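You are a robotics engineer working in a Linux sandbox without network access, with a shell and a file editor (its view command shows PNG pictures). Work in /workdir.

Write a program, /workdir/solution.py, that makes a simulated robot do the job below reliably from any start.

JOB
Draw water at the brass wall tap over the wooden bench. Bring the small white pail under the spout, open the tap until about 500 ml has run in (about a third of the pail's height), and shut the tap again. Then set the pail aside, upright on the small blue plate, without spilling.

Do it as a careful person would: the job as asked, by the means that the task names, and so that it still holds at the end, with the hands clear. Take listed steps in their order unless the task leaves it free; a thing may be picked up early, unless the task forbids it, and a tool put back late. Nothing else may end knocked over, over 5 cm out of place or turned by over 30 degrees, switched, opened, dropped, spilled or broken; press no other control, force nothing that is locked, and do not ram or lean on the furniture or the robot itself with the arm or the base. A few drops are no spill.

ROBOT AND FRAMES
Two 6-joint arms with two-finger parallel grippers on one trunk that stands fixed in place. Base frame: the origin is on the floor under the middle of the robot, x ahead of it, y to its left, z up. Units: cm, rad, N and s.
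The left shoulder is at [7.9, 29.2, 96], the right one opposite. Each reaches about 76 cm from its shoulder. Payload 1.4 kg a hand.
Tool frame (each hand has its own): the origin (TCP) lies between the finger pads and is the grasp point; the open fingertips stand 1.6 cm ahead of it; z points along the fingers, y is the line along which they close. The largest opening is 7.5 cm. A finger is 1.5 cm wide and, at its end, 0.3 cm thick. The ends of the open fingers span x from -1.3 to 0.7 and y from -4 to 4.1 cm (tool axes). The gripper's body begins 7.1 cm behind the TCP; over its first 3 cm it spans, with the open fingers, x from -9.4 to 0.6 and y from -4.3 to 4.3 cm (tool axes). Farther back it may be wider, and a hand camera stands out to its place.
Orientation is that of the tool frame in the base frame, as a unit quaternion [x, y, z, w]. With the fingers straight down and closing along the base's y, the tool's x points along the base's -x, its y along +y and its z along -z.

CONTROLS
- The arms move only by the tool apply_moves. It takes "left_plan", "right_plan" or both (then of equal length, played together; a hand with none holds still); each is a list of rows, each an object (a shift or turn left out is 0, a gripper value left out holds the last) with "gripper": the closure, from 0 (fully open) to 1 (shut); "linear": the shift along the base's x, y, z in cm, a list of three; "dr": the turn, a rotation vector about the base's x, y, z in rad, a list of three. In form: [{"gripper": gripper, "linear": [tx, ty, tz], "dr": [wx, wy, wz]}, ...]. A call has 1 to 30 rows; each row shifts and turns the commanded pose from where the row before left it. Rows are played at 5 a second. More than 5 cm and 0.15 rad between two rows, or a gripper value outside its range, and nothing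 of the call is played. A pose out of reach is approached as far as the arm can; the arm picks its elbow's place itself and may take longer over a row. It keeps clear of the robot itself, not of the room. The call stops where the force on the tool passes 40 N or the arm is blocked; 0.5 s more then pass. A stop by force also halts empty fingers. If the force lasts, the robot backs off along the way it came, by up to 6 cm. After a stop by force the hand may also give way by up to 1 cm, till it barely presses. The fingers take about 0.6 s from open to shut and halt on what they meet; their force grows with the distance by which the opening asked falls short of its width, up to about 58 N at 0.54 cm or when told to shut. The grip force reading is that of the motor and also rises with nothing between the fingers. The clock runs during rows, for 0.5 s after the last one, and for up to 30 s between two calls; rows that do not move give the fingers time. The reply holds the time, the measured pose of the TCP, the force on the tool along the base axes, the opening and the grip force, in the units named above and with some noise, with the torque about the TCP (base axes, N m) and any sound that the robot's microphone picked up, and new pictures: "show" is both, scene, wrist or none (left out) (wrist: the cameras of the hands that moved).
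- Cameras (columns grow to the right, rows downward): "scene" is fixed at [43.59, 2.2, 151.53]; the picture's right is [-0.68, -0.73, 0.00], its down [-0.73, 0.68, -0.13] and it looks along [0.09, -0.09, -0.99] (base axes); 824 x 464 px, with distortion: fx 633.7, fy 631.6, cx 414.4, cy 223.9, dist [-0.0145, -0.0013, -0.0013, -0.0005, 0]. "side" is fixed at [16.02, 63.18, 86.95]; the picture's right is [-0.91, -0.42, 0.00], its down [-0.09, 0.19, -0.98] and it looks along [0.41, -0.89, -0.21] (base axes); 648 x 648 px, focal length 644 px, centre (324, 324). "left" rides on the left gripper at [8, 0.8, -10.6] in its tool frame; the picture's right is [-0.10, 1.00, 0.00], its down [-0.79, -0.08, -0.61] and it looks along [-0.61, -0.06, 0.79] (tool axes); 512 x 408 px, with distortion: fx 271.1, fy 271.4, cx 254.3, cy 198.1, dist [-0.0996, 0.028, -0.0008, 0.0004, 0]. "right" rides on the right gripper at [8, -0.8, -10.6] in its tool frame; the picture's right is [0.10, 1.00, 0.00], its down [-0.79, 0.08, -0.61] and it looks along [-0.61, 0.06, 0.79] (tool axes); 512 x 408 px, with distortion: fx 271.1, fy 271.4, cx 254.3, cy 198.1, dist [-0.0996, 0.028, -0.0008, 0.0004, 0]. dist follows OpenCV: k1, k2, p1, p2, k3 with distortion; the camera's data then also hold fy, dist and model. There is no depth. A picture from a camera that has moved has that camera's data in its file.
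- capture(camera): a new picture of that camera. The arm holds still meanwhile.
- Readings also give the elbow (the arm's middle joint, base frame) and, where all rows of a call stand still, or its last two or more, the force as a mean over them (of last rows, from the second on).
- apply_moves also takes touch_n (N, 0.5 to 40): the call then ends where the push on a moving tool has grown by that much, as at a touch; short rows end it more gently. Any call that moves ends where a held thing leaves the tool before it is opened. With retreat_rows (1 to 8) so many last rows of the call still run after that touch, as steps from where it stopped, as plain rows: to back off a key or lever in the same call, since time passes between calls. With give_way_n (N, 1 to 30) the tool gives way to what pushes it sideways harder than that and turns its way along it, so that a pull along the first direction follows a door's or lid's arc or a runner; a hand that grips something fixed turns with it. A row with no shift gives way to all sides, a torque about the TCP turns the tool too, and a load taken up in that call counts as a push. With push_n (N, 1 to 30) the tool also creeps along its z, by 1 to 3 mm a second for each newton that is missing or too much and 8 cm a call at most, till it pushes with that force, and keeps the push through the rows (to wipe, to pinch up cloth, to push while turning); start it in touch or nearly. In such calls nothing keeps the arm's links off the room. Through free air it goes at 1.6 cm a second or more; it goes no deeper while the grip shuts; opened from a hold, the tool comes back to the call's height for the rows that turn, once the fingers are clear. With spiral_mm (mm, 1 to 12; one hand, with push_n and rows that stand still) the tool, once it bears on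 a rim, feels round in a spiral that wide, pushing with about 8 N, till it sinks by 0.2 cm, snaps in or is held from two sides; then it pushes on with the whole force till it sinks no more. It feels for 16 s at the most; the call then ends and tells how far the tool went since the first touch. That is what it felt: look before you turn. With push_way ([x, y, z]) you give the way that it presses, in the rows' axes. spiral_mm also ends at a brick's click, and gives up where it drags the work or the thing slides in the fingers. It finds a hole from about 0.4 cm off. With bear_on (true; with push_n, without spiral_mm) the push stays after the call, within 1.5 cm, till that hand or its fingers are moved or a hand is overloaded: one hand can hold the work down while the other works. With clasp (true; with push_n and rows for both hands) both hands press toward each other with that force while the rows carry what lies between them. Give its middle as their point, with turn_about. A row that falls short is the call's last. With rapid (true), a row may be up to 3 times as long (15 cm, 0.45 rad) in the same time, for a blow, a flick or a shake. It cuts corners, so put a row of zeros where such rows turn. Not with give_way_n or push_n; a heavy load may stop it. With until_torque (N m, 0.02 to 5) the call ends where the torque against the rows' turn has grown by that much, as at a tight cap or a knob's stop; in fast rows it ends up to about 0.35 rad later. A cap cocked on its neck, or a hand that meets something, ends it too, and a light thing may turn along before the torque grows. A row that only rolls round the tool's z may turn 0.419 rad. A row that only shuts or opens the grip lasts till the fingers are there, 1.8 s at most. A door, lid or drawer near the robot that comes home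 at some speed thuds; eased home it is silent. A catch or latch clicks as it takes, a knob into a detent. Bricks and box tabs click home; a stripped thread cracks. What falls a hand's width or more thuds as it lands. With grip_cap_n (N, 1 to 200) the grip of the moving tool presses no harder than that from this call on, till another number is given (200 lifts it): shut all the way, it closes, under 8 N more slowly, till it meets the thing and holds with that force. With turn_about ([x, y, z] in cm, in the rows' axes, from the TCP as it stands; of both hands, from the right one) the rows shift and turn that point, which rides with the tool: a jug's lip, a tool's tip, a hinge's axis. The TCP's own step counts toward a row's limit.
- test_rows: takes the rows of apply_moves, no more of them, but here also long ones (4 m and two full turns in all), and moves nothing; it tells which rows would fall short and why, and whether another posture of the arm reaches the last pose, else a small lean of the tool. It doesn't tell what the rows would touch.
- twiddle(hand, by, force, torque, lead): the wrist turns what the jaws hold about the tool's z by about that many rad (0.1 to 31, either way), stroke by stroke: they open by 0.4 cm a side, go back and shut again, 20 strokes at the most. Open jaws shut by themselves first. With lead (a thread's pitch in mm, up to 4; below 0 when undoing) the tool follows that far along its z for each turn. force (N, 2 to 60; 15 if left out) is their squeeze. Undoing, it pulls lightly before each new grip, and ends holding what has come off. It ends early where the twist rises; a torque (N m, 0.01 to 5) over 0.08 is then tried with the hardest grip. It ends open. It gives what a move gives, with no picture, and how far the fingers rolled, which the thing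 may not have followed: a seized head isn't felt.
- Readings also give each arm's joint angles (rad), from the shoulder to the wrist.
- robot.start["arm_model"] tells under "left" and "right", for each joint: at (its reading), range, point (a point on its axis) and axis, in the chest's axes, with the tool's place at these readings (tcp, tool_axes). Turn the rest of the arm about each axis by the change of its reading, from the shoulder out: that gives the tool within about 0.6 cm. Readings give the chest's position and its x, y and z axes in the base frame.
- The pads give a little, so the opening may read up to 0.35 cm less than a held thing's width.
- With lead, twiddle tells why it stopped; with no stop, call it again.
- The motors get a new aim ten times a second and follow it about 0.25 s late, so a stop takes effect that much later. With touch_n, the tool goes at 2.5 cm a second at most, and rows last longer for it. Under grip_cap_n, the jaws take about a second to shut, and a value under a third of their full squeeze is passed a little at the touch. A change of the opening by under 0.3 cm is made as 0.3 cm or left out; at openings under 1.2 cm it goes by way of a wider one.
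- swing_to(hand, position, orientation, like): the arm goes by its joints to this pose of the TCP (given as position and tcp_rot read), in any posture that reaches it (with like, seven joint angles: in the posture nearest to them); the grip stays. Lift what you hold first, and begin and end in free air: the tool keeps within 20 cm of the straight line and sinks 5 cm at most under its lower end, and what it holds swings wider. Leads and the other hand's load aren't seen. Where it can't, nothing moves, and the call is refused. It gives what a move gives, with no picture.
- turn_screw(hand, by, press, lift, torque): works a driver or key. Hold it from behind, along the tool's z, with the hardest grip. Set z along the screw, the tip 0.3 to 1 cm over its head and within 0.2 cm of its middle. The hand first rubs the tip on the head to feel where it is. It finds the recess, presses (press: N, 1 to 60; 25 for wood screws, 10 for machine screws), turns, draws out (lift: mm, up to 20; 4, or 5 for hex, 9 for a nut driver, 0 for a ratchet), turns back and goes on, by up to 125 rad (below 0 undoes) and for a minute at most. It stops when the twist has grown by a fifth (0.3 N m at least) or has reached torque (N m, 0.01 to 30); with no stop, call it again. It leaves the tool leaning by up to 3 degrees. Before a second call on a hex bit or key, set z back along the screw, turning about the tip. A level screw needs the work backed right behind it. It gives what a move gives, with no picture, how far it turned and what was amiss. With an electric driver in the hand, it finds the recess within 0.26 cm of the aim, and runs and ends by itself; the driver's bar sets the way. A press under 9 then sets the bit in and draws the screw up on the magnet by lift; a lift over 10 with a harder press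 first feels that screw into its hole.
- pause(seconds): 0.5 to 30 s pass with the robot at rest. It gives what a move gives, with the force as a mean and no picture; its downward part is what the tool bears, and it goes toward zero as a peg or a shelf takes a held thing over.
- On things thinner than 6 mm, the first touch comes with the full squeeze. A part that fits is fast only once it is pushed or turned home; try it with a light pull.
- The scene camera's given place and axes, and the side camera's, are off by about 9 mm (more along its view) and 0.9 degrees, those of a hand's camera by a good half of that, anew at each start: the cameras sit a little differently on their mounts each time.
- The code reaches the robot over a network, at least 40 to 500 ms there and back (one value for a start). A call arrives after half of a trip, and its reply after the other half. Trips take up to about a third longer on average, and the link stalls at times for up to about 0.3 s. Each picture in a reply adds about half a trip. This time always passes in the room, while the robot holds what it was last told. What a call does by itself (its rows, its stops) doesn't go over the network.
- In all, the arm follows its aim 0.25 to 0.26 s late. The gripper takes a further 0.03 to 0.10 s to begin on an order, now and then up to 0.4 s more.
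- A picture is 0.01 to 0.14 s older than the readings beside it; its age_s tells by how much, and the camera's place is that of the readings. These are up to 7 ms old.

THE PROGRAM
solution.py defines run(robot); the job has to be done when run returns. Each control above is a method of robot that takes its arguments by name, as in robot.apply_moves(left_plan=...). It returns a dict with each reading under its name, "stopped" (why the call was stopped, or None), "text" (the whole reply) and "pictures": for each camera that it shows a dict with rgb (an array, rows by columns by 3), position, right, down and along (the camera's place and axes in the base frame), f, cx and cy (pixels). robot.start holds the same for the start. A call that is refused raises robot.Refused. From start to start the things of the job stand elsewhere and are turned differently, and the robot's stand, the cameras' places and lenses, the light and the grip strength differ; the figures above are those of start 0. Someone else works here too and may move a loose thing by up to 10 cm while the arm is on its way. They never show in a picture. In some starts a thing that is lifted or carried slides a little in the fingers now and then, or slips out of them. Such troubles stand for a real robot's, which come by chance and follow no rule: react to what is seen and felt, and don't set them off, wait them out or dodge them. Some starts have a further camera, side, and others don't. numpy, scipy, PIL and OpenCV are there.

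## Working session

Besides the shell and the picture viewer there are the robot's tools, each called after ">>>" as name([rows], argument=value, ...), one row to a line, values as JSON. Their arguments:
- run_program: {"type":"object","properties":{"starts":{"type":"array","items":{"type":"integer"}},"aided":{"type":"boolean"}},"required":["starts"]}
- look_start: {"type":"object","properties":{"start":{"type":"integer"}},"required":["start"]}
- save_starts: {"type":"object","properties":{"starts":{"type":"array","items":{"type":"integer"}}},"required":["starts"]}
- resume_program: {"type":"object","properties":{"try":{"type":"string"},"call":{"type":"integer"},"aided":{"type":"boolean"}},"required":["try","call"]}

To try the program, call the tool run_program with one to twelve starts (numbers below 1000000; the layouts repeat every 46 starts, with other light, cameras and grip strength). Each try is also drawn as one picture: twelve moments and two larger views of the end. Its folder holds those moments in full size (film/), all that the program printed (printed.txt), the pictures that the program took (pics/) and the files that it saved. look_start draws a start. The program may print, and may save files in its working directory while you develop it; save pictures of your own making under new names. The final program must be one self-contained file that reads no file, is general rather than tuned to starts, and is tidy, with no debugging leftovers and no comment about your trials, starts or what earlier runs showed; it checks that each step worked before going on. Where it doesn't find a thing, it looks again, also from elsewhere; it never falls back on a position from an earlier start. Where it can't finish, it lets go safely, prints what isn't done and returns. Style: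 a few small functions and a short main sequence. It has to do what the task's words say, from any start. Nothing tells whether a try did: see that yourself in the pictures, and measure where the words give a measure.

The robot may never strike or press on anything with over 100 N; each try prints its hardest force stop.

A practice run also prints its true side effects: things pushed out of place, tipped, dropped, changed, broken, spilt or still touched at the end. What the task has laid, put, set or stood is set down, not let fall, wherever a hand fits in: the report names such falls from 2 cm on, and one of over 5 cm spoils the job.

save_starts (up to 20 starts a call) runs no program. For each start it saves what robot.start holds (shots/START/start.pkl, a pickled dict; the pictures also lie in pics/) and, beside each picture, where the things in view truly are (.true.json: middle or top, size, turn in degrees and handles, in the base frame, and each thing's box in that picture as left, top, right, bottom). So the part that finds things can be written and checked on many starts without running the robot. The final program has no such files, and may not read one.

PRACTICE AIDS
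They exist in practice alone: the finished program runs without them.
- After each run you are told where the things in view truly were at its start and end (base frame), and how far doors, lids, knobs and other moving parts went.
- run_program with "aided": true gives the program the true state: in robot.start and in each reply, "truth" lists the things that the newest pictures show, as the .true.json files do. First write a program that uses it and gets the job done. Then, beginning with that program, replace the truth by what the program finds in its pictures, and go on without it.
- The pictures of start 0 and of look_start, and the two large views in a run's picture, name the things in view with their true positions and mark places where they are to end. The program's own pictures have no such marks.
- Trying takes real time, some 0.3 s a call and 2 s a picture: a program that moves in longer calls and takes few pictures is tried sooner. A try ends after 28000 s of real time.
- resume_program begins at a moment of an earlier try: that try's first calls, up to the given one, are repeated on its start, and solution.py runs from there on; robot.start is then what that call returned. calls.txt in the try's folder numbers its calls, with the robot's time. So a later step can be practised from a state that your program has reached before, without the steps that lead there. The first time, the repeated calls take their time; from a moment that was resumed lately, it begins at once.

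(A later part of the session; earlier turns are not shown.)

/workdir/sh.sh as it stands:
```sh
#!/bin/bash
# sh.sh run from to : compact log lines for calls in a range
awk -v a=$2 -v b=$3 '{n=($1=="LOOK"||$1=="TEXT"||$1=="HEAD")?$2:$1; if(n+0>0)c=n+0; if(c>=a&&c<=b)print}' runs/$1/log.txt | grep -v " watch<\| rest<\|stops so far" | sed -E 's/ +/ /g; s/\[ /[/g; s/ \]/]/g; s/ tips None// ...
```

```bash
cd /workdir && grep -n "TEXT" runs/044_start19/log.txt runs/044_start21/log.txt | cut -c1-150; ./sh.sh 044_start19 128 145 215 | grep -v "^ *[0-9]* r "; echo;  ./sh.sh 044_start21 108 140 215 | grep -v "^ *[0-9]* r "
```

```text
runs/044_start19/log.txt:153:    TEXT 135 stopped in row 10 (left hand): the arm was blocked; the commanded pose is now the measured one ['stopped in 
runs/044_start21/log.txt:128:    TEXT 113 stopped in row 10 (left hand): the arm was blocked; the commanded pose is now the measured one ['stopped in 
runs/044_start21/log.txt:133:    TEXT 116 stopped in row 8 (left hand): the arm was blocked; the commanded pose is now the measured one ['stopped in r
 128 l t231.6 hold<fill to [64.11 7.59 58.28] err [-0.33 0.33 -0.82] [0.6 0.1 -0.] F [5.3, -1.7, -10.7] w 0.84 el 1.103 ht -18/63 lag [3. -1.5 5.4 -3.8 -7. 0.] 
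 129 l t233.7 hold<fill to [64.11 7.59 58.28] err [-0.6 0.47 -0.93] [1.3 1.4 0.2] F [5.0, -1.7, -9.0] w 0.84 el 1.117 ht -18/61 lag [3.2 -1.8 5.6 -4.7 -7.7 -0.1] slack 0.7
 130 l t236.1 hold<fill to [64.11 7.59 58.28] err [-0.61 0.42 -0.98] [1.6 1.7 0.4] F [1.1, -0.4, -6.9] w 0.84 el 1.112 ht -18/61 lag [3.1 -1.8 5.4 -5.1 -7.6 -0.5] slack 2.2
 131 l t238.4 hold<fill to [64.11 7.59 58.28] err [-0.51 0.18 -0.83] [1.1 1.8 -0.] F [5.2, -2.2, -11.1] w 0.84 el 1.105 ht -18/61 lag [3.4 -1.8 5.8 -5.6 -8.6 -0.2] slack 2.7
 132 l t241.0 hold<fill to [64.11 7.59 58.28] err [0.08 -0.1 -0.06] [0.1 0.2 -0.1] F [2.9, -2.5, -8.0] w 0.84 el 1.096 ht -19/63 lag [3.3 -1.8 5.9 -5.7 -8.6 -0.3] slack 2.7
 133 l t243.7 hold<fill to [63.84 7.63 58.31] err [-0.61 0.27 -0.69] [0.1 0.3 -0.3] F [3.6, -1.8, -10.9] w 0.84 el 1.133 ht -16/60 lag [3.9 -2.1 6.6 -5.7 -9.1 -0.] slack 2.7
 134 l t246.2 hold<fill to [63.84 7.63 58.31] err [0.17 -0.11 0.24] [-0.2 -0.6 0.1] F [6.9, -2.0, -12.0] w 0.84 el 1.11 ht -16/60 lag [3.7 -1.9 6.4 -5.8 -9. -0.4] slack 2.7
 TEXT 135 stopped in row 10 (left hand): the arm was blocked; the commanded pose is now the measured one ['stopped in row 10 (left hand): the arm was blocked; the commanded pose is now the measured one']
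 135 l t249.5 hold<fill to [63.58 7.66 58.31] err [-1.23 0.82 -1.37] [2. 2.6 -0.3] F [0.0, 0.4, -1.7] w 0.84 el 1.119 ht -12/54 lag [1.7 -1. 1.6 -4.7 -5.6 -1.4] slack 5.3
TROUBLE 249.5 the left arm stopped: stopped in row 10 (left hand): the arm was blocked; the commanded pose is now the measured one
 136 l t252.6 hold<carry to [61.83 8.76 60.41] err [-0.45 0.15 -0.51] [-0. 0.3 -0.6] F [-4.4, 2.5, -1.6] w 0.84 el 1.255 ht -10/51 lag [3.7 -1.9 4.1 -7. -9.8 -1.2] slack 2.7
 137 l t255.0 hold<carry to [61.83 8.76 60.41] err [-0.78 0.32 -0.68] [1. 1.7 0.2] F [1.2, 0.1, -7.5] w 0.84 el 1.248 ht -8/49 lag [4. -2. 5.2 -7.1 -10.4 -1.2] slack 2.6
 138 l t257.3 hold<carry to [61.83 8.76 60.41] err [-0.07 -0. -0.05] [0.6 0.6 0.] F [0.6, 0.0, -6.0] w 0.84 el 1.23 ht -8/50 lag [3.9 -2. 5.3 -7.4 -10.6 -1.] slack 2.7
 139 l t260.0 hold<carry to [61.32 9.03 60.45] err [-0.12 0.12 -0.09] [0. 0. -0.4] F [7.9, -2.9, -14.3] w 0.84 el 1.229 ht -6/48 lag [4.1 -2.1 5.3 -7.1 -10.6 -0.6] slack 2.7
 140 l t262.7 hold<carry to [60.81 9.27 60.52] err [0.21 -0.14 0.47] [-0.1 -0.9 -0.2] F [3.1, -0.5, -8.0] w 0.84 el 1.203 ht -1/47 lag [3.9 -2. 4.9 -6.7 -9.9 -0.7] slack 2.7
 141 l t265.4 hold<carry to [60.33 9.49 60.8] err [0.01 0.09 0.32] [0.1 -0.1 -0.2] F [1.5, -1.0, -7.4] w 0.84 el 1.166 ht 3/44 lag [3.8 -2. 4.6 -6.5 -10. -0.6] slack 2.7
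LOOK 142 right t266.4 hold<carry<serve<work {'tap': 0.89, 'plate': 0.4, 'pail': 0.63} fix [1.06 -0.29 1.15] [-0.12 -1.39 -1.69]
 head 0.0 (true -0.0) plate [49.83 15.35] true [49.6, 15.3, 46.2] pail [58.53 5.18 55.16] lean 11.9 true [57.9, 4.9, 55.7] 16
 143 l t269.6 hold<carry to [59.67 10.07 61.04] err [-0.09 -0.25 -0.16] [-0.3 -0.4 0.] F [1.4, -0.1, -7.7] w 0.84 el 1.192 ht 3/42 lag [4. -1.8 4.9 -6.3 -9.8 -0.7] slack 2.5
 144 l t272.1 hold<carry to [58.99 10.57 60.96] err [0.21 -0.26 0.46] [-0.7 -0.9 0.3] F [2.7, -1.7, -9.2] w 0.84 el 1.213 ht 3/41 lag [3.7 -1.6 4.4 -5.7 -8.9 -0.8] slack 2.6
LOOK 145 right t273.1 hold<carry<serve<work {'tap': 0.9, 'plate': 0.37, 'pail': 0.55} fix [1.13 -0.28 1.12] [-0.14 -1.4 -1.7]
 head 0.0 (true -0.0) plate [49.9 15.33] true [49.6, 15.3, 46.2] pail [56.97 6. 55.49] lean 15.4 true [56.4, 5.4, 56.2] 18

 108 l t219.7 hold<fill to [64.2 6.76 59.36] err [-0.6 0.36 -1.] [1.5 1.7 0.4] F [6.1, -2.2, -9.9] w 1.17 el 1.143 ht -18/65 lag [3. -1.6 5.7 -5.1 -7.7 -0.5] slack 2.0
 109 l t222.2 hold<fill to [64.2 6.76 59.36] err [-0.34 0.21 -0.75] [1. 1.8 0.2] F [5.4, -1.5, -9.2] w 1.17 el 1.134 ht -19/65 lag [3. -1.6 5.8 -5.4 -8.5 -0.6] slack 2.7
 110 l t224.9 hold<fill to [64.2 6.76 59.36] err [0.17 -0.32 0.08] [-0. -0.1 -0.3] F [5.7, -1.1, -12.3] w 1.17 el 1.124 ht -19/67 lag [2.9 -1.3 5.7 -5.4 -8. -0.4] slack 2.7
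 111 l t227.8 hold<fill to [63.94 6.84 59.33] err [-0.64 0.54 -0.89] [0.5 0.9 -0.1] F [6.5, -1.8, -12.8] w 1.17 el 1.169 ht -16/63 lag [3.6 -2. 6.6 -5.7 -9.1 -0.4] slack 2.7
 112 l t230.6 hold<fill to [63.94 6.84 59.33] err [-0.01 -0.08 -0.07] [0. -0.2 -0.1] F [7.7, -3.3, -12.8] w 1.17 el 1.148 ht -17/64 lag [3.5 -1.7 6.7 -5.9 -9.2 -0.5] slack 2.7
 TEXT 113 stopped in row 10 (left hand): the arm was blocked; the commanded pose is now the measured one ['stopped in row 10 (left hand): the arm was blocked; the commanded pose is now the measured one']
 113 l t234.1 hold<fill to [63.69 6.91 59.27] err [-1.14 0.74 -1.57] [2.3 2.8 -0.5] F [0.9, -0.6, -1.1] w 1.17 el 1.159 ht -14/58 lag [1.4 -0.9 1.6 -4.2 -5.4 -1.5] slack 5.5
TROUBLE 234.1 the left arm stopped: stopped in row 10 (left hand): the arm was blocked; the commanded pose is now the measured one
 114 l t237.0 hold<carry to [62. 8.1 59.07] err [-0.72 0.36 -0.73] [0.8 1.4 -0.4] F [-4.7, 1.1, -4.2] w 1.15 el 1.279 ht -13/57 lag [3.8 -2.1 5.2 -7.1 -10.5 -1.1] slack 2.0
 115 l t239.5 hold<carry to [62. 8.1 59.07] err [-0.46 0.36 -0.48] [1. 0.9 0.1] F [6.6, -2.3, -14.1] w 1.15 el 1.274 ht -12/57 lag [3.6 -2.1 5.3 -7.3 -10.3 -1.3] slack 2.7
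 TEXT 116 stopped in row 8 (left hand): the arm was blocked; the commanded pose is now the measured one ['stopped in row 8 (left hand): the arm was blocked; the commanded pose is now the measured one']
 116 l t242.7 hold<carry to [62. 8.1 59.07] err [-1.14 0.52 -1.33] [1.3 2.7 0.1] F [2.8, -1.5, -3.9] w 1.1 el 1.276 ht -13/55 lag [0.7 -0.2 0.9 -0.3 -1.8 -0.] slack 4.7
TROUBLE 242.7 the left arm stopped: stopped in row 8 (left hand): the arm was blocked; the commanded pose is now the measured one
 117 l t245.8 hold<carry to [60.36 9.02 60.29] err [-0.66 0.24 -1.19] [-1. -0.3 -0.9] F [-2.5, 1.5, -5.4] w 1.08 el 1.388 ht -12/54 lag [3.4 -1.7 4.7 -3.9 -7.6 -0.1] slack 1.2
 118 l t248.3 hold<carry to [60.36 9.02 60.29] err [-0.45 0.2 -0.74] [0.4 0.7 -0.3] F [3.9, -1.1, -9.9] w 1.08 el 1.37 ht -10/52 lag [3.2 -1.5 4.8 -3.9 -7.4 -0.] slack 2.1
 119 l t250.9 hold<carry to [60.36 9.02 60.29] err [-0.24 0.26 -0.32] [0.8 0.6 0.] F [-0.4, 0.0, -6.3] w 1.08 el 1.367 ht -9/52 lag [3.2 -1.7 4.8 -4.1 -7.3 -0.] slack 2.5
 120 l t253.7 hold<carry to [59.88 9.39 61.23] err [0.06 -0.07 -0.28] [0.1 0. -0.7] F [-2.5, 1.1, -4.9] w 1.08 el 1.384 ht -8/51 lag [3.2 -1.6 4.8 -4.2 -7.6 0.3] slack 2.7
 121 l t256.5 hold<carry to [59.39 9.76 61.39] err [0.09 -0.11 0.31] [0. -0.3 -0.2] F [7.4, -2.2, -12.2] w 1.06 el 1.4 ht -5/49 lag [3.4 -1.7 4.9 -4.4 -7.9 0.1] slack 2.2
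LOOK 123 right t259.3 hold<carry<serve<work {'tap': 0.87, 'plate': 0.7, 'pail': 0.6} fix [1.2 -0.68 0.81] [-1.86 -1.71 -0.72]
 head 0.0 (true -0.0) plate [45.52 16.27] true [45.1, 16.2, 46.2] pail [57.92 5.52 55.2] lean 7.8 true [57.3, 5.1, 55.6] 10
 124 l t262.7 hold<carry to [59.16 9.86 61.19] err [0.07 0. 0.67] [-0.2 -0.9 0.7] F [5.7, -2.2, -11.2] w 1.06 el 1.393 ht -4/47 lag [3.3 -1.7 4.6 -3.7 -6.9 0.1] slack 1.9
 125 l t265.3 hold<carry to [59.16 9.86 61.19] err [0.12 -0.14 0.72] [0.3 0.2 0.3] F [-2.1, 0.8, -5.4] w 1.06 el 1.37 ht -4/46 lag [3.5 -1.6 4.4 -4.4 -7.8 0.] slack 1.3
 126 l t267.6 hold<carry to [59.16 9.86 61.19] err [0.14 -0.06 0.62] [-0.1 -0. 0.1] F [-5.2, 1.7, -2.4] w 1.06 el 1.375 ht -5/47 lag [3.7 -1.8 4.3 -4.7 -8.5 0.] slack 0.7
 127 l t269.9 hold<carry to [59.16 9.86 61.19] err [0.27 -0.23 0.42] [-0.3 -0.6 -0.2] F [-5.2, 2.9, -2.9] w 1.06 el 1.37 ht -5/47 lag [3.7 -1.7 4.3 -4.8 -8.5 0.2] slack 0.1
 128 l t271.6 hold<carry to [58.85 10.06 60.69] err [0.62 -0.34 0.78] [-0.7 -2.5 -0.1] F [-4.0, 1.9, -2.8] w 1.03 el 1.353 ht -5/46 lag [3.2 -1.4 3.6 -4.1 -6.3 0.6] 
 129 l t273.3 hold<carry to [58.85 10.06 60.69] err [0.41 -0.28 0.61] [-0.6 -0.8 0.3] F [-9.2, 3.8, 0.6] w 1.03 el 1.332 ht -5/45 lag [2.8 -1.1 3. -3.5 -5.5 0.4] 
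 130 l t274.9 hold<carry to [58.85 10.06 60.69] err [0.22 -0.09 0.33] [-0.5 -0.2 0.3] F [-5.2, 2.1, -0.8] w 1.03 el 1.332 ht -5/44 lag [2.5 -1. 2.7 -3.1 -5.3 0.] 
LOOK 131 right t276.0 hold<carry<serve<work {'tap': 0.84, 'plate': 0.65, 'pail': 0.6} fix [1.22 -0.62 0.77] [-1.83 -1.71 -0.71]
 head 0.0 (true -0.0) plate [45.53 16.26] true [45.1, 16.2, 46.2] pail [57.26 5.65 54.9] lean 10.7 true [56.6, 5.1, 55.4] 13
 132 l t278.4 hold<carry to [58.25 10.81 61.18] err [-1.27 0.5 -1.91] [0.7 2. 0.2] F [1.4, -1.2, -11.8] w 1.03 el 1.407 ht -4/42 lag [3.8 -1.5 4.6 -3.7 -7.3 -0.1] 
 133 l t281.0 hold<carry to [58.25 10.81 61.18] err [-0.23 0.19 -0.62] [0.3 0.8 0.2] F [3.3, -0.8, -10.1] w 1.03 el 1.389 ht -4/43 lag [2.8 -1.2 3.7 -3. -5.9 -0.2] slack 2.0
 134 l t283.5 hold<carry to [58.25 10.81 61.18] err [0.17 -0.02 -0.07] [-0.2 -0.2 0.] F [0.7, -0.6, -8.8] w 1.03 el 1.395 ht -5/44 lag [3.3 -1.4 4.5 -3.3 -6.7 -0.3] slack 1.0
 135 l t286.1 hold<carry to [57.43 11.65 61.32] err [0.05 -0.17 0.42] [-0.2 -0.3 -0.1] F [-1.3, -0.6, -6.2] w 1.03 el 1.478 ht -4/44 lag [3.7 -1.5 4.7 -3.5 -7.2 -0.3] slack 0.2
LOOK 136 right t287.2 hold<carry<serve<work {'tap': 0.86, 'plate': 0.49, 'pail': 0.65} fix [1.35 -0.59 0.72] [-1.83 -1.7 -0.7]
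 head 0.0 (true -0.0) plate [45.66 16.24] true [45.1, 16.2, 46.2] pail [55.59 7.15 55.51] lean 11.1 true [55.0, 6.7, 56.0] 13
 137 l t289.9 carry<serve to [56.9 12.32 62.11] err [0.19 -0.15 0.] [-0.1 0.6 0.3] F [4.4, -1.6, -11.5] w 1.03 el 1.583 ht -9/46 lag [3.6 -1.4 4.8 -3.8 -8. -0.5] 
 138 l t291.8 carry<serve to [56.31 13.13 62.45] err [0.07 0.01 -0.29] [-0.2 0.5 0.4] F [5.8, -2.0, -14.8] w 1.03 el 1.695 ht -13/50 lag [3.5 -1.4 5.1 -4. -8.3 -0.7] 
 139 l t293.6 carry<serve to [55.49 14.17 62.25] err [0.17 -0.01 0.04] [-0.3 0.3 -0.1] F [4.6, -1.1, -12.3] w 1.03 el 1.765 ht -17/51 lag [3.3 -1.4 5. -4.1 -8.4 -0.6] 
 140 l t295.3 carry<serve to [54.59 15.19 62.34] err [0.02 -0.17 0.15] [-0.6 0.2 0.5] F [2.1, -2.2, -12.1] w 1.03 el 1.847 ht -20/53 lag [3.3 -1.2 4.9 -3.8 -8.4 -1.1] 
```

```bash
cd /workdir && wc -l p1.py p2.py dbg.py && cat p2.py
```

```text
  203 p1.py
  525 p2.py
   63 dbg.py
  791 total


def find_fingertips(view, width):
    """How far the fingertips appear from where they belong, for a view placed in the tool frame; None if unclear."""
    expected = np.array([[0.7, side * (width / 2 + 0.15), 1.6] for side in (-1, 1)])
    rays = []
    for u, v in view.pixels(expected).round().astype(int) - 28:
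        dark = view.light[v:v + 60, u:u + 56] < -0.6
        labels = cv2.connectedComponents(dark.astype(np.uint8))[1]
        rows, columns = np.nonzero(dark & np.isin(labels, labels[-1]))
        if len(rows) < 30 or rows.min() == 0 or np.sum(rows < rows.min() + 10) > 110:
            return None
        tip = np.array([u + columns[rows <= rows.min() + 1].mean(), v + rows.min()])
        rays.append(view.camera[:3, :3] @ np.r_[(tip - view.centre) / view.focal, 1])
    depths, miss = np.linalg.lstsq(np.c_[-rays[0], rays[1]], expected[1] - expected[0], rcond=None)[:2]
    shift = view.camera[:3, 3] + depths @ rays / 2 - expected.mean(0)
    return shift if norm(shift) < 2 and miss < 0.3 ** 2 else None


# ---------------------------------------------------------------- moving

LEAD, SLACK, REACH = 6.5, 2.7, 49.3     # see Hand.follow; the most that an arm stretches with ease
SAG = np.array([(2.1, 0, 3.5), (0, -5.6, 0)]) / 500     # outward and upward shift, and turn, that bear 1 ml


def aim(position, heading, tilt):
    """A tool pose with the fingers swung up from straight down by tilt, toward heading."""
    return frame(position, (0, 0, heading)) @ frame(turn=(0, 180 - tilt, 0))


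def change(start, end):
    """The shift and turn, about the base's axes, from one pose to another."""
    return np.r_[end[:3, 3] - start[:3, 3], turn_of(end @ inv(start))]


def changed(pose, by):
    return frame(pose[:3, 3] + by[:3], by[3:]) @ frame(turn=turn_of(pose))


def size(by):
    """The size of a change in cm, with three degrees counted as one."""
    return max(norm(by[:3]), norm(by[3:]) / 3)


class Hand:
    """One arm. fix is the true tool pose, and load the held pail's pose, each within the tool pose as read."""

    def __init__(self, job, side):
        self.job, self.side, self.sign = job, side, 1 if side == "left" else -1
        self.shoulder = np.array([7.9, 29.2 * self.sign])
        self.fix, self.load, self.borne, self.tips = np.eye(4), None, 0, []
        self.command, self.slack = self.read(), np.zeros(6)

    @property
    def width(self):
        return self.job.readings[self.side + "_grip_width"]

    def read(self):
        turn = Rotation.from_quat(self.job.readings[self.side + "_tcp_rot"]).as_rotvec()
        return frame(self.job.readings[self.side + "_position"], np.degrees(turn))

    def stretch(self, pose):
        """How far the arm stretches for a tool pose, from the shoulder to the first joint of the wrist."""
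        wrist = (pose @ (-4.4, 0, -16.6, 1))[:3] - (6, 30 * self.sign, 96)
        link = np.array([pose[:2, 2] @ wrist[:2] / norm(wrist[:2]), pose[2, 2]])
        return norm((norm(wrist[:2]) - 2, wrist[2]) - 7.4 * link / norm(link))

    def play(self, rows, **options):
        return self.job.note(self.job.robot.apply_moves(**{self.side + "_plan": rows}, **options))

    def grip(self, width):
        self.play([{"gripper": 1 - width / 7.5}])

    def follow(self, poses, pace=1.0, start=None):
        """Move the command as from start (else the pose as read) through these poses, easing in and out.

        A laden arm that comes to rest over LEAD behind its command counts as blocked. So the command then drops back
        by some slack, too little to undo the joints' friction, and takes that slack up again in the next move.
        """
        before, lead = self.read(), change(self.read(), self.command)
        start = before if start is None else start
        way = np.array([change(start, pose) for pose in [start, *poses]])
        legs = np.diff(way, axis=0)
        effort = np.r_[0, np.cumsum(np.maximum(norm(legs[:, :3], axis=1) / 2.8, norm(legs[:, 3:], axis=1) / 5))]
        share = (1 - np.cos(np.linspace(0, np.pi, int(min(effort[-1] / pace + size(self.slack) / 2 + 3.5, 27))))) / 2
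        way = np.transpose([np.interp(min(effort[-1], 26) * share, effort, column) for column in way.T])
        way, self.slack = way + np.outer(share, self.slack), np.zeros(6)
        worst = max((change(pose, changed(self.command, way[-1])) for pose in (before, poses[-1])), key=lambda by: norm(by[:3]))
        if self.load is not None and norm(worst[:3]) > LEAD:
            self.slack = worst * min(norm(worst[:3]) - LEAD, SLACK) / norm(worst[:3])
            way = np.r_[way, way[-1] - np.outer((0, 0, 0.5, 1), self.slack)]
        turns = Rotation.from_rotvec(np.radians(way[:, 3:]))
        rows = zip(np.diff(way[:, :3], axis=0).tolist(), (turns[1:] * turns[:-1].inv()).as_rotvec().tolist())
        reply = self.play([{"linear": shift, "dr": turn} for shift, turn in rows])
        self.command = changed(self.read(), lead) if "out of reach" in reply["text"] else changed(self.command, way[-1])
        if reply["stopped"]:
            self.command, self.slack = self.read() if self.load is None else before, 0.7 * lead
        return reply["stopped"]

    def relax(self, pose=None):
        """Stop straining: take the command back to a pose, else to where the hand is."""
        self.slack = np.zeros(6)
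        self.follow([self.read() if pose is None else pose], 0.25, self.command)

    def go(self, *poses, point=None, pace=1.0, within=1.5, tries=3):
        """Take a point of the hand through these true poses, make up for the arm's lag, and tell what is left."""
        poses = [pose @ inv(self.fix if point is None else point) for pose in poses]
        for _ in range(tries):
            stopped = self.follow(poses, pace)
            if stopped:
                raise Trouble(f"the {self.side} arm stopped: {stopped}")
            poses, miss = poses[-1:], size(change(self.read(), poses[-1]))
            if miss < within:
                break
        return miss

    def bear(self):
        """Raise the command by as much as the water that has newly come into the pail weighs the arm down."""
        water = self.job.volume - self.borne
        if water > 60:
            outward = frame(turn=(0, 0, bearing(self.read()[:2, 3] - self.shoulder)))[:3, :3]
            self.follow([changed(self.read(), np.ravel(water * SAG @ outward.T))], 0.35)
            self.borne += water

    def bring(self, pose, stride):
        """Take the held pail to a pose in strides short enough for the soft arm; back off if it is held up."""
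        self.bear()
        start = self.read() @ self.load
        way = change(start, pose)
        for share in np.linspace(0, 1, 2 + int(size(way) / stride))[1:]:
            if self.width < 0.1:
                raise Trouble("the pail slipped out of the fingers")
            command, step = self.command, changed(start, share * way)
            step[2, 3] += max(0, min(self.job.height(pose), 1) - self.job.height(step))
            if self.go(step, point=self.load, pace=0.35, within=0.6, tries=round(8 / stride)) > 1.2:
                self.relax(command)
                return False
        return True

    def heading(self, place):
        """The way to face a place so that the arm is neither stretched nor cramped, and the hand misses the spout."""
        way = place[:2] - self.shoulder
        easy = bearing(way) + self.sign * np.clip(1.5 * (norm(way) - 46), -30, 22)
        return np.interp(norm(place[:2] - self.job.spout()), (10, 20), (max(easy, -8), easy))

    def watch(self, place, distance, aside=0):
        """Put the camera so far back from and above a place that it shows clear of the fingers."""
        way = place[:2] - self.shoulder
        back = norm(way) - np.clip(norm(way) - distance, 16, 42)
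        above = max(distance, back)
        pose = frame(place, (0, 0, bearing(way) + aside)) @ aim((-back, 0, above), 0, 66 - bearing((back, above)))
        pose = pose @ frame((-8, 0, 10.6))
        if size(change(self.read() @ self.fix, pose)) > 3:
            self.go(pose, within=2.5)

    def rest(self):
        self.go(aim((30, 30 * self.sign, 88), 0, 10), within=3)

    def let_go(self):
        """Open the fingers and draw them back and up."""
        self.load, self.borne = None, 0
        self.grip(4.5)
        self.go(frame((0, 0, 4)) @ self.read() @ self.fix @ frame((0, 0, -6)), pace=0.5)
        self.grip(7.5)


# ---------------------------------------------------------------- the job

STANDING, CARRIED = (9, 9, 1, 5, 5, 0.01), (2, 2, 1.5, 6, 6, 0.01)     # doubts about the pail's state
ANYWHERE = (22, 42)
HEADROOM = 61.0                                                        # the highest that the rim passes under the spout
WANTED, OPENING, FLOW = 495, 32, 23.2                                  # water in ml; turn of the tap; ml/s expected there


class Job:
    def __init__(self, robot):
        self.robot, self.readings = robot, robot.start
        self.left, self.right = Hand(self, "left"), Hand(self, "right")
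        ring = lambda radius: [cylinder((0, 0, 0), (0, 0, 0), radius, True)]
        self.tap = Thing("tap", tap_parts(), EDGE, (64, 0, TAP_Z, 0, 0, 0), (15, 20, 0.01, 0.01, 0.01, 0.01))
        self.plate = Thing("plate", ring(PLATE_RADIUS), EDGE, (48, 0, PLATE_Z, 0, 0, 0), (22, 42, 0.01, 0.01, 0.01, 0.01))
        self.pail = Thing("pail", ring(RIM_RADIUS), RIDGE, (48, -5, BENCH_Z + PAIL_HEIGHT, 0, 0, 0), (22, 42, 0.4, 1, 1, 0.01))
        self.things, self.surveyed = [self.tap, self.plate, self.pail], np.eye(4)
        self.seconds, self.flow, self.running, self.stoop, self.regrips = 0.0, FLOW, False, 0.0, 2

    @property
    def volume(self):
        return self.seconds * self.flow

    def note(self, reply):
        """Keep a reply's readings, and follow the held pail: as its curved wall slides out, the fingers close up."""
        widths = self.left.width, self.right.width
        self.readings = reply
        for hand, width in zip((self.left, self.right), widths):
            if hand.load is not None:
                hand.load = hand.load @ frame((0, 0, 4 * (hand.width - width)))
                pose = hand.read() @ hand.load
                self.pail.state, self.pail.doubt = np.r_[pose[:3, 3], turn_of(pose)], np.array(CARRIED)
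        return reply

    def other(self, hand):
        return self.left if hand is self.right else self.right

    def look(self, hand, things, sway=2.5):
        """Take a picture with this hand's camera and learn from it where these things and the hand are."""
        picture = hand.play([{"linear": [0, 0, 0]}], show="wrist")["pictures"][hand.side]
        axes = Rotation.from_matrix(np.transpose([picture["right"], picture["down"], picture["along"]]))
        mount = inv(hand.read()) @ frame(picture["position"], np.degrees(axes.as_rotvec()))
        view = View(picture, mount)
        shift = find_fingertips(view, hand.width) if 3 < hand.width < 7 else None
        view.shift = shift
        hand.tips += [] if shift is None else [shift]
        mount = frame(-np.median(hand.tips or [np.zeros(3)], axis=0)) @ mount
        view.camera = hand.read() @ hand.fix @ mount
        view.seen = recognise(view, things, [1.0] * 3 + [sway] * 3)
        hand.fix = inv(hand.read()) @ view.camera @ inv(mount)
        for thing in view.seen:
            thing.doubt[:2] = np.minimum(thing.doubt[:2], 0.01 if thing is self.tap else 9)
        return view

    def survey(self):
        """Find the three things; seen together they also tell how the right hand's camera is truly turned."""
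        self.left.rest()
        self.pail.doubt[:2] = self.plate.doubt[:2] = ANYWHERE
        seen, most = set(), 0
        for place in ((50, -10, 55), (55, 5, 60), (42, -25, 52), (42, 10, 50)):
            self.right.watch(np.array(place), 38)
            view = self.look(self.right, self.things)
            seen.update(view.seen)
            if len(view.seen) > most:
                most, self.surveyed = len(view.seen), self.right.fix
            if len(seen) == 3:
                return
        raise Trouble("tap, plate and pail were not all found")

    def see(self, landmark, skip=0):
        """Get the pail and a landmark into one picture of the right hand's, from other places too if need be."""
        for distance, aside in ((27, 0), (30, 20), (30, -20), (40, 0))[skip:]:
            self.right.fix = self.surveyed
            self.right.watch(0.6 * self.pail.at + 0.4 * landmark.at, distance, aside)
            view = self.look(self.right, self.things, 0.2)
            if self.pail in view.seen and landmark in view.seen:
                if self.left.load is not None:
                    self.left.load = inv(self.left.read()) @ frame(self.pail.at, self.pail.state[3:])
                return view
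        raise Trouble(f"the pail was not seen with the {landmark.name}")

    def spout(self):
        return (self.tap.at + SPOUT)[:2]

    def on_bench(self):
        """Whether the pail, if it stands, stands clear of the plate."""
        return norm(self.pail.at[:2] - self.plate.at[:2]) > PLATE_RADIUS + BASE_RADIUS + 1

    def before_spout(self, distance):
        return self.spout() + distance * np.array([-0.76, 0.65])

    def height(self, pose, margin=0.7):
        """How far the pail in this pose is above bench and plate, with the plate's rim taken wider by a margin."""
        base = cylinder((0, 0, -PAIL_HEIGHT), (0, 0, -PAIL_HEIGHT), BASE_RADIUS, True) @ pose.T
        radii = np.array([6.1, 8.6, PLATE_RADIUS, 9]) + margin * np.array([-1, -1, 1, 3])
        floor = np.interp(norm(base[:, :2] - self.plate.at[:2], axis=1), radii, (WELL_Z, PLATE_Z, PLATE_Z, BENCH_Z))
        return np.min(base[:, 2] - floor)

    def standing(self, hand, place, lean=0, margin=0):
        """The pail's pose with its mouth over a place, leant toward the spout, and its base just touching."""
        way = self.spout() - place
        pose = (frame((*place, 0), lean * np.cross((0, 0, 1), (*way, 0)) / norm(way))
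                @ frame(turn=(0, 0, hand.heading(place) + 0.5 * lean)))
        return frame((0, 0, -self.height(pose, margin))) @ pose

    def carried(self, hand, place):
        """The pail's pose when carried at a place: low, and where room is short ducking under the spout."""
        gap = norm(place - self.spout())
        for lean in np.linspace(0, np.interp(gap, (3.5, 4.8, 8, 13), (0, 27, 27, 0)), 15):
            pose = self.standing(hand, place, lean, np.clip(gap / 7, 0.7, 2))
            room = HEADROOM + RIM_RADIUS * np.sin(np.radians(lean)) - pose[2, 3]
            if room > 1.95 or hand.stretch(pose @ inv(hand.load)) > REACH:
                break
        tight = min(room / 2 - 0.15, 1.2) - self.stoop
        return frame((0, 0, np.interp(gap, (4, 5.2, 8.4, 12), (1.2, tight, tight, 2.5)))) @ pose

    def hold(self, goal, landmark, within=1):
        """Bring the pail to a pose, and correct it till the right hand's camera shows it there."""
        for ease in (0, 0, 0.5, 1):
            if not self.left.bring(goal(), 1.5 if self.volume else 3):
                self.stoop = min(self.stoop + 0.4, 0.8)
            self.see(landmark)
            if size(change(self.left.read() @ self.left.load, goal())) < within + ease:
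                return
        raise Trouble("the pail did not get to its place")

    def carry(self, hand, place):
        """Carry the pail to a place on a spiral round the spout, in legs that shorten toward it."""
        start, end = (complex(*(point - self.spout())) for point in (self.pail.at[:2], place))
        spiral = np.log(end / start)
        for share in np.linspace(0, 1, 2 + int(abs(spiral) / 0.27))[1:]:
            step = start * np.exp(share * spiral)
            goal = lambda: self.carried(hand, self.spout() + (step.real, step.imag))
            if hand is self.left and abs(step) < 11:
                self.hold(goal, self.tap)
            elif hand.width < 0.45 and self.regrips and self.on_bench():
                self.regrips -= 1
                self.set_down(hand, self.pail.at[:2].copy())
                raise Trouble("the pail has slid too far in the fingers")
            elif not hand.bring(goal(), 3):
                raise Trouble("the pail was held up on its way")

    def pinch(self, hand, shift, tilt):
        """A tool pose near the place where this hand pinches the pail's wall."""
        pail = frame(self.pail.at, self.pail.state[3:]) @ frame(turn=(0, 0, hand.heading(self.pail.at)))
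        return pail @ frame((1.7, 6.3 * hand.sign, -2.4), (-5.7 * hand.sign, 0, 0)) @ aim(shift, 0, tilt)

    def approach(self, hand):
        """Come down over the pail, following it with the hand's camera till it keeps its place."""
        self.other(hand).rest()
        hand.grip(6)
        for height in (13, 7, 7, 7):
            if self.on_bench():
                self.pail.state[2:], self.pail.doubt[2:5] = (BENCH_Z + PAIL_HEIGHT, 0, 0, 0), (0.3, 1, 1)
            before = self.pail.at.copy()
            shy = np.interp(norm(before[:2] - self.spout()), (0, 12), (3, 0))
            hand.go(self.pinch(hand, (-4 - shy, (shy - 2) * hand.sign, height), 28), within=1)
            if self.pail not in self.look(hand, self.things).seen:
                break
            if height < 10 and norm(self.pail.at - before) < 1.5:
                return
        raise Trouble("the pail is not where it was")

    def take(self, hand):
        """Pinch the pail's wall and lift it; the fingers' gap tells if the rim lies too deep or too shallow in them."""
        self.approach(hand)
        if size(change(hand.read(), hand.command)) > 2.5:
            hand.command = hand.read()
        if hand.go(self.pinch(hand, (-2, 0, 4.1), 52), self.pinch(hand, (0, 0, 0), 58), pace=0.6, within=0.7) > 0.7:
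            hand.relax()
        for tries_left in (2, 1, 0):
            hand.grip(0)
            if 0.72 < hand.width < 1.6 or hand.width < 0.1 or not tries_left:
                break
            rise = frame((0, 0, 0.8 * np.sign(hand.width - 1)))
            hand.grip(5)
            hand.go(rise @ hand.read() @ hand.fix, pace=0.4, within=0.35)
        if not 0.4 < hand.width < 1.6:
            raise Trouble("the fingers missed the pail's rim")
        hand.load = inv(hand.read()) @ frame(self.pail.at, self.pail.state[3:]) @ frame(turn=(0, 0, hand.heading(self.pail.at)))
        hand.bring(self.carried(hand, self.pail.at[:2]), 3)

    def set_down(self, hand, place):
        """Lower the pail till it stands at a place close below it, and take the hand away."""
        hand.follow([frame((0, 0, -1.5)) @ self.standing(hand, place) @ inv(hand.load)], pace=0.15)
        hand.relax()
        self.pail.state, self.pail.doubt = np.r_[self.standing(hand, place)[:3, 3], 0, 0, 0], np.array(STANDING)
        hand.let_go()
        hand.rest()

    def free_spot(self):
        """The place on the bench nearest to the pail where either hand can pinch it."""
        x, y = np.meshgrid(self.tap.at[0] + np.arange(-25, -5), np.arange(-35, 25))
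        spots = np.c_[x.ravel(), y.ravel()]
        away = lambda place: norm(spots - place[:2], axis=1)
        lack = np.max([away(self.left.shoulder) - 52, away(self.right.shoulder) - 56,
                       18.5 - away(self.plate.at), 16 - away(self.spout()), 0 * x.ravel()], axis=0)
        return spots[np.argmin(30 * lack + away(self.pail.at))]

    def fetch(self):
        """Get the pail into the left hand; the right hand first passes it over if it stands too far off."""
        if norm(self.pail.at[:2] - self.left.shoulder) > 57 and norm(self.pail.at[:2] - self.spout()) > 8:
            self.take(self.right)
            self.carry(self.right, self.free_spot())
            self.set_down(self.right, self.pail.at[:2].copy())
        self.take(self.left)

    def grasp_tap(self):
        """Pinch the end of the tap's front rod."""
        hand, cross = self.right, frame(self.tap.at, self.tap.state[3:])
        hand.grip(4.5)
        for back, above in ((11, 1), (7, 0.5)):
            hand.go(cross @ aim((-back, 0, above), 0, 72), within=0.8)
            if not self.look(hand, [self.tap]).seen:
                raise Trouble("the tap was not seen between the fingers")
        hand.go(frame(self.tap.at, self.tap.state[3:]) @ aim((-3.4, 0, 0.2), 0, 72), pace=0.4, within=0.3)
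        hand.grip(0)
        if not 0.6 < hand.width < 1.5:
            raise Trouble("the fingers missed the tap")

    def work_tap(self, seconds):
        """Let the water run for so long, press the tap shut against its stop and let go."""
        self.grasp_tap()
        hand, angle, held = self.right, self.tap.state[5], self.right.read()
        axis = (held @ inv(held @ hand.fix) @ frame(self.tap.at))[:3, 3]
        swing = lambda to: frame(axis, (0, 0, to - angle)) @ frame(-axis) @ held
        self.running, opening, began = True, OPENING if seconds else angle, self.readings["clock"]
        left_over = lambda: began + seconds - self.readings["clock"]
        stopped = hand.follow([swing(to) for to in np.linspace(angle, opening, 5)[1:]])
        hand.play([{"linear": [0, 0, 0]}], show="wrist")  # DEBUG
        while left_over() > 0.4 and self.left.width > 0.1 and not stopped:
            self.note(self.robot.pause(seconds=float(np.clip(left_over() - 0.3, 0.5, 1.2))))
        self.seconds += seconds - left_over() if seconds else 0
        closing = [swing(to) for to in np.linspace(opening, 0, 5)[1:]] + [frame((0, 1.2, 0)) @ swing(-6)]
        for _ in range(3):
            stopped = hand.follow(closing, start=None if stopped else swing(opening))
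            if not stopped:
                break
        hand.follow([swing(-2)], start=closing[-1])
        self.tap.state[5] = 0
        hand.let_go()

    def check_shut(self):
        """See from above how the tap's cross stands, and shut the tap again till it is back in its place."""
        for _ in range(3):
            self.right.fix = self.surveyed
            self.right.watch(self.tap.at + 0.75 * SPOUT, 27)
            self.tap.doubt[5] = 20
            seen = self.look(self.right, self.things, 0.2).seen
            self.tap.doubt[5] = 0.01
            print("LEVEL head %.1f" % self.tap.state[5])  # DEBUG
            if self.tap in seen and self.tap.state[5] < 4:
                self.tap.state[5], self.running = 0, False
                return
            self.work_tap(0)
        raise Trouble("the tap did not shut")

    def measure(self, landmark):
        """Correct the tap's flow by the water line: in part where the time bears it out, wholly where two views do."""
        amounts = []
        for skip in range(3):
            view = self.see(landmark, skip)
            amount, upright = gauge(view, self.pail), norm(self.pail.state[3:5]) < 7
            print("LEVEL %.1f s, timed %.0f, gauge %.0f (%.3f) %s" % (self.seconds, self.volume, amount, view.water[0], upright))  # DEBUG
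            if abs(amount - self.volume) < 0.3 * self.volume:
                self.flow += (amount / self.seconds - self.flow) * (0.5 if upright else 0.15)
                return
            if any(abs(amount - other) < 0.1 * other for other in amounts):
                self.flow = amount / self.seconds
                return
            amounts.append(amount)
        print("The water line is unclear; going by the time that the tap ran.")

    def fill(self):
        """Hold the pail under the spout, leant clear of the right hand, and draw in goes, measuring after each."""
        hand, place = self.left, self.before_spout(3.5)
        if norm(self.pail.at[:2] - self.spout()) > 10:
            self.carry(hand, self.before_spout(10))
        self.carry(hand, place)
        under = lambda: frame((0, 0, 1.6)) @ self.standing(hand, self.before_spout(3.2), -14, 1)
        for _ in range(4):
            if size(change(hand.read() @ hand.load, frame((0, 0, -1.6)) @ under())) > 2:
                self.hold(under, self.tap, 1.5)
            self.work_tap(min(WANTED - self.volume, 280) / self.flow)
            self.check_shut()
            if self.volume > 0.8 * WANTED:
                self.hold(lambda: self.carried(hand, place), self.tap)
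            self.measure(self.tap)
            if self.volume > 0.9 * WANTED:
                return
        raise Trouble("the water did not rise in the pail")

    def serve(self):
        """Carry the pail to the plate, after it if it has been moved, and stand it in its middle."""
        hand = self.left
        for _ in range(3):
            place = self.plate.at[:2].copy()
            if norm(place - self.spout()) > 10 > norm(self.pail.at[:2] - self.spout()):
                self.carry(hand, self.before_spout(10))
            self.carry(hand, self.plate.at[:2])
            self.see(self.plate)
            if norm(self.plate.at[:2] - self.pail.at[:2]) < 3:
                break
        self.hold(lambda: frame((0, 0, 1.2)) @ self.standing(hand, self.plate.at[:2]), self.plate)
        self.set_down(hand, self.plate.at[:2])

    def inspect(self):
        """Make sure that the pail stands upright in the middle of the plate, with its water."""
        self.measure(self.plate)
        off, lean = norm(self.pail.at[:2] - self.plate.at[:2]), norm(self.pail.state[3:5])
        print("LEVEL off %.1f lean %.1f" % (off, lean))  # DEBUG
        if off > 2 or lean > 7:
            raise Trouble("the pail does not stand upright on the plate")
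        if self.volume < 0.85 * WANTED:
            raise Trouble("the pail holds too little water")

    def secure(self):
        """Free each hand but a left one that holds the pail, and see that the tap is shut."""
        for hand in (self.right, self.left):
            if hand.width < 0.1 or hand.load is None and hand.width < 7:
                hand.let_go()
        if self.right.load is not None:
            self.set_down(self.right, self.pail.at[:2].copy())
        if self.running:
            self.check_shut()

    def work(self):
        """Do what is left of the job."""
        self.secure()
        if self.left.load is None:
            self.survey()
            self.fetch()
        if self.volume < 0.88 * WANTED:
            self.fill()
        self.serve()
        self.inspect()

    def leave(self):
        """Stand the pail where it is, if it is still held, and take both hands away."""
        if self.left.load is not None:
            self.set_down(self.left, self.pail.at[:2].copy())
        self.left.rest()
        self.right.rest()


def run(robot):
    job, done = Job(robot), False
    for _ in range(8):
        try:
            job.work()
            done = True
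            break
        except (Trouble, robot.Refused) as trouble:
            print("TROUBLE", job.readings["clock"], trouble)
    for step in (job.secure, job.leave):
        with suppress(Trouble, robot.Refused):
            step()
    print(f"About {job.volume:.0f} ml drawn; the tap", "may not be shut;" if job.running else "is shut;",
          "the pail stands on the plate." if done else "NOT DONE: the filled pail is not standing on the plate.")
```

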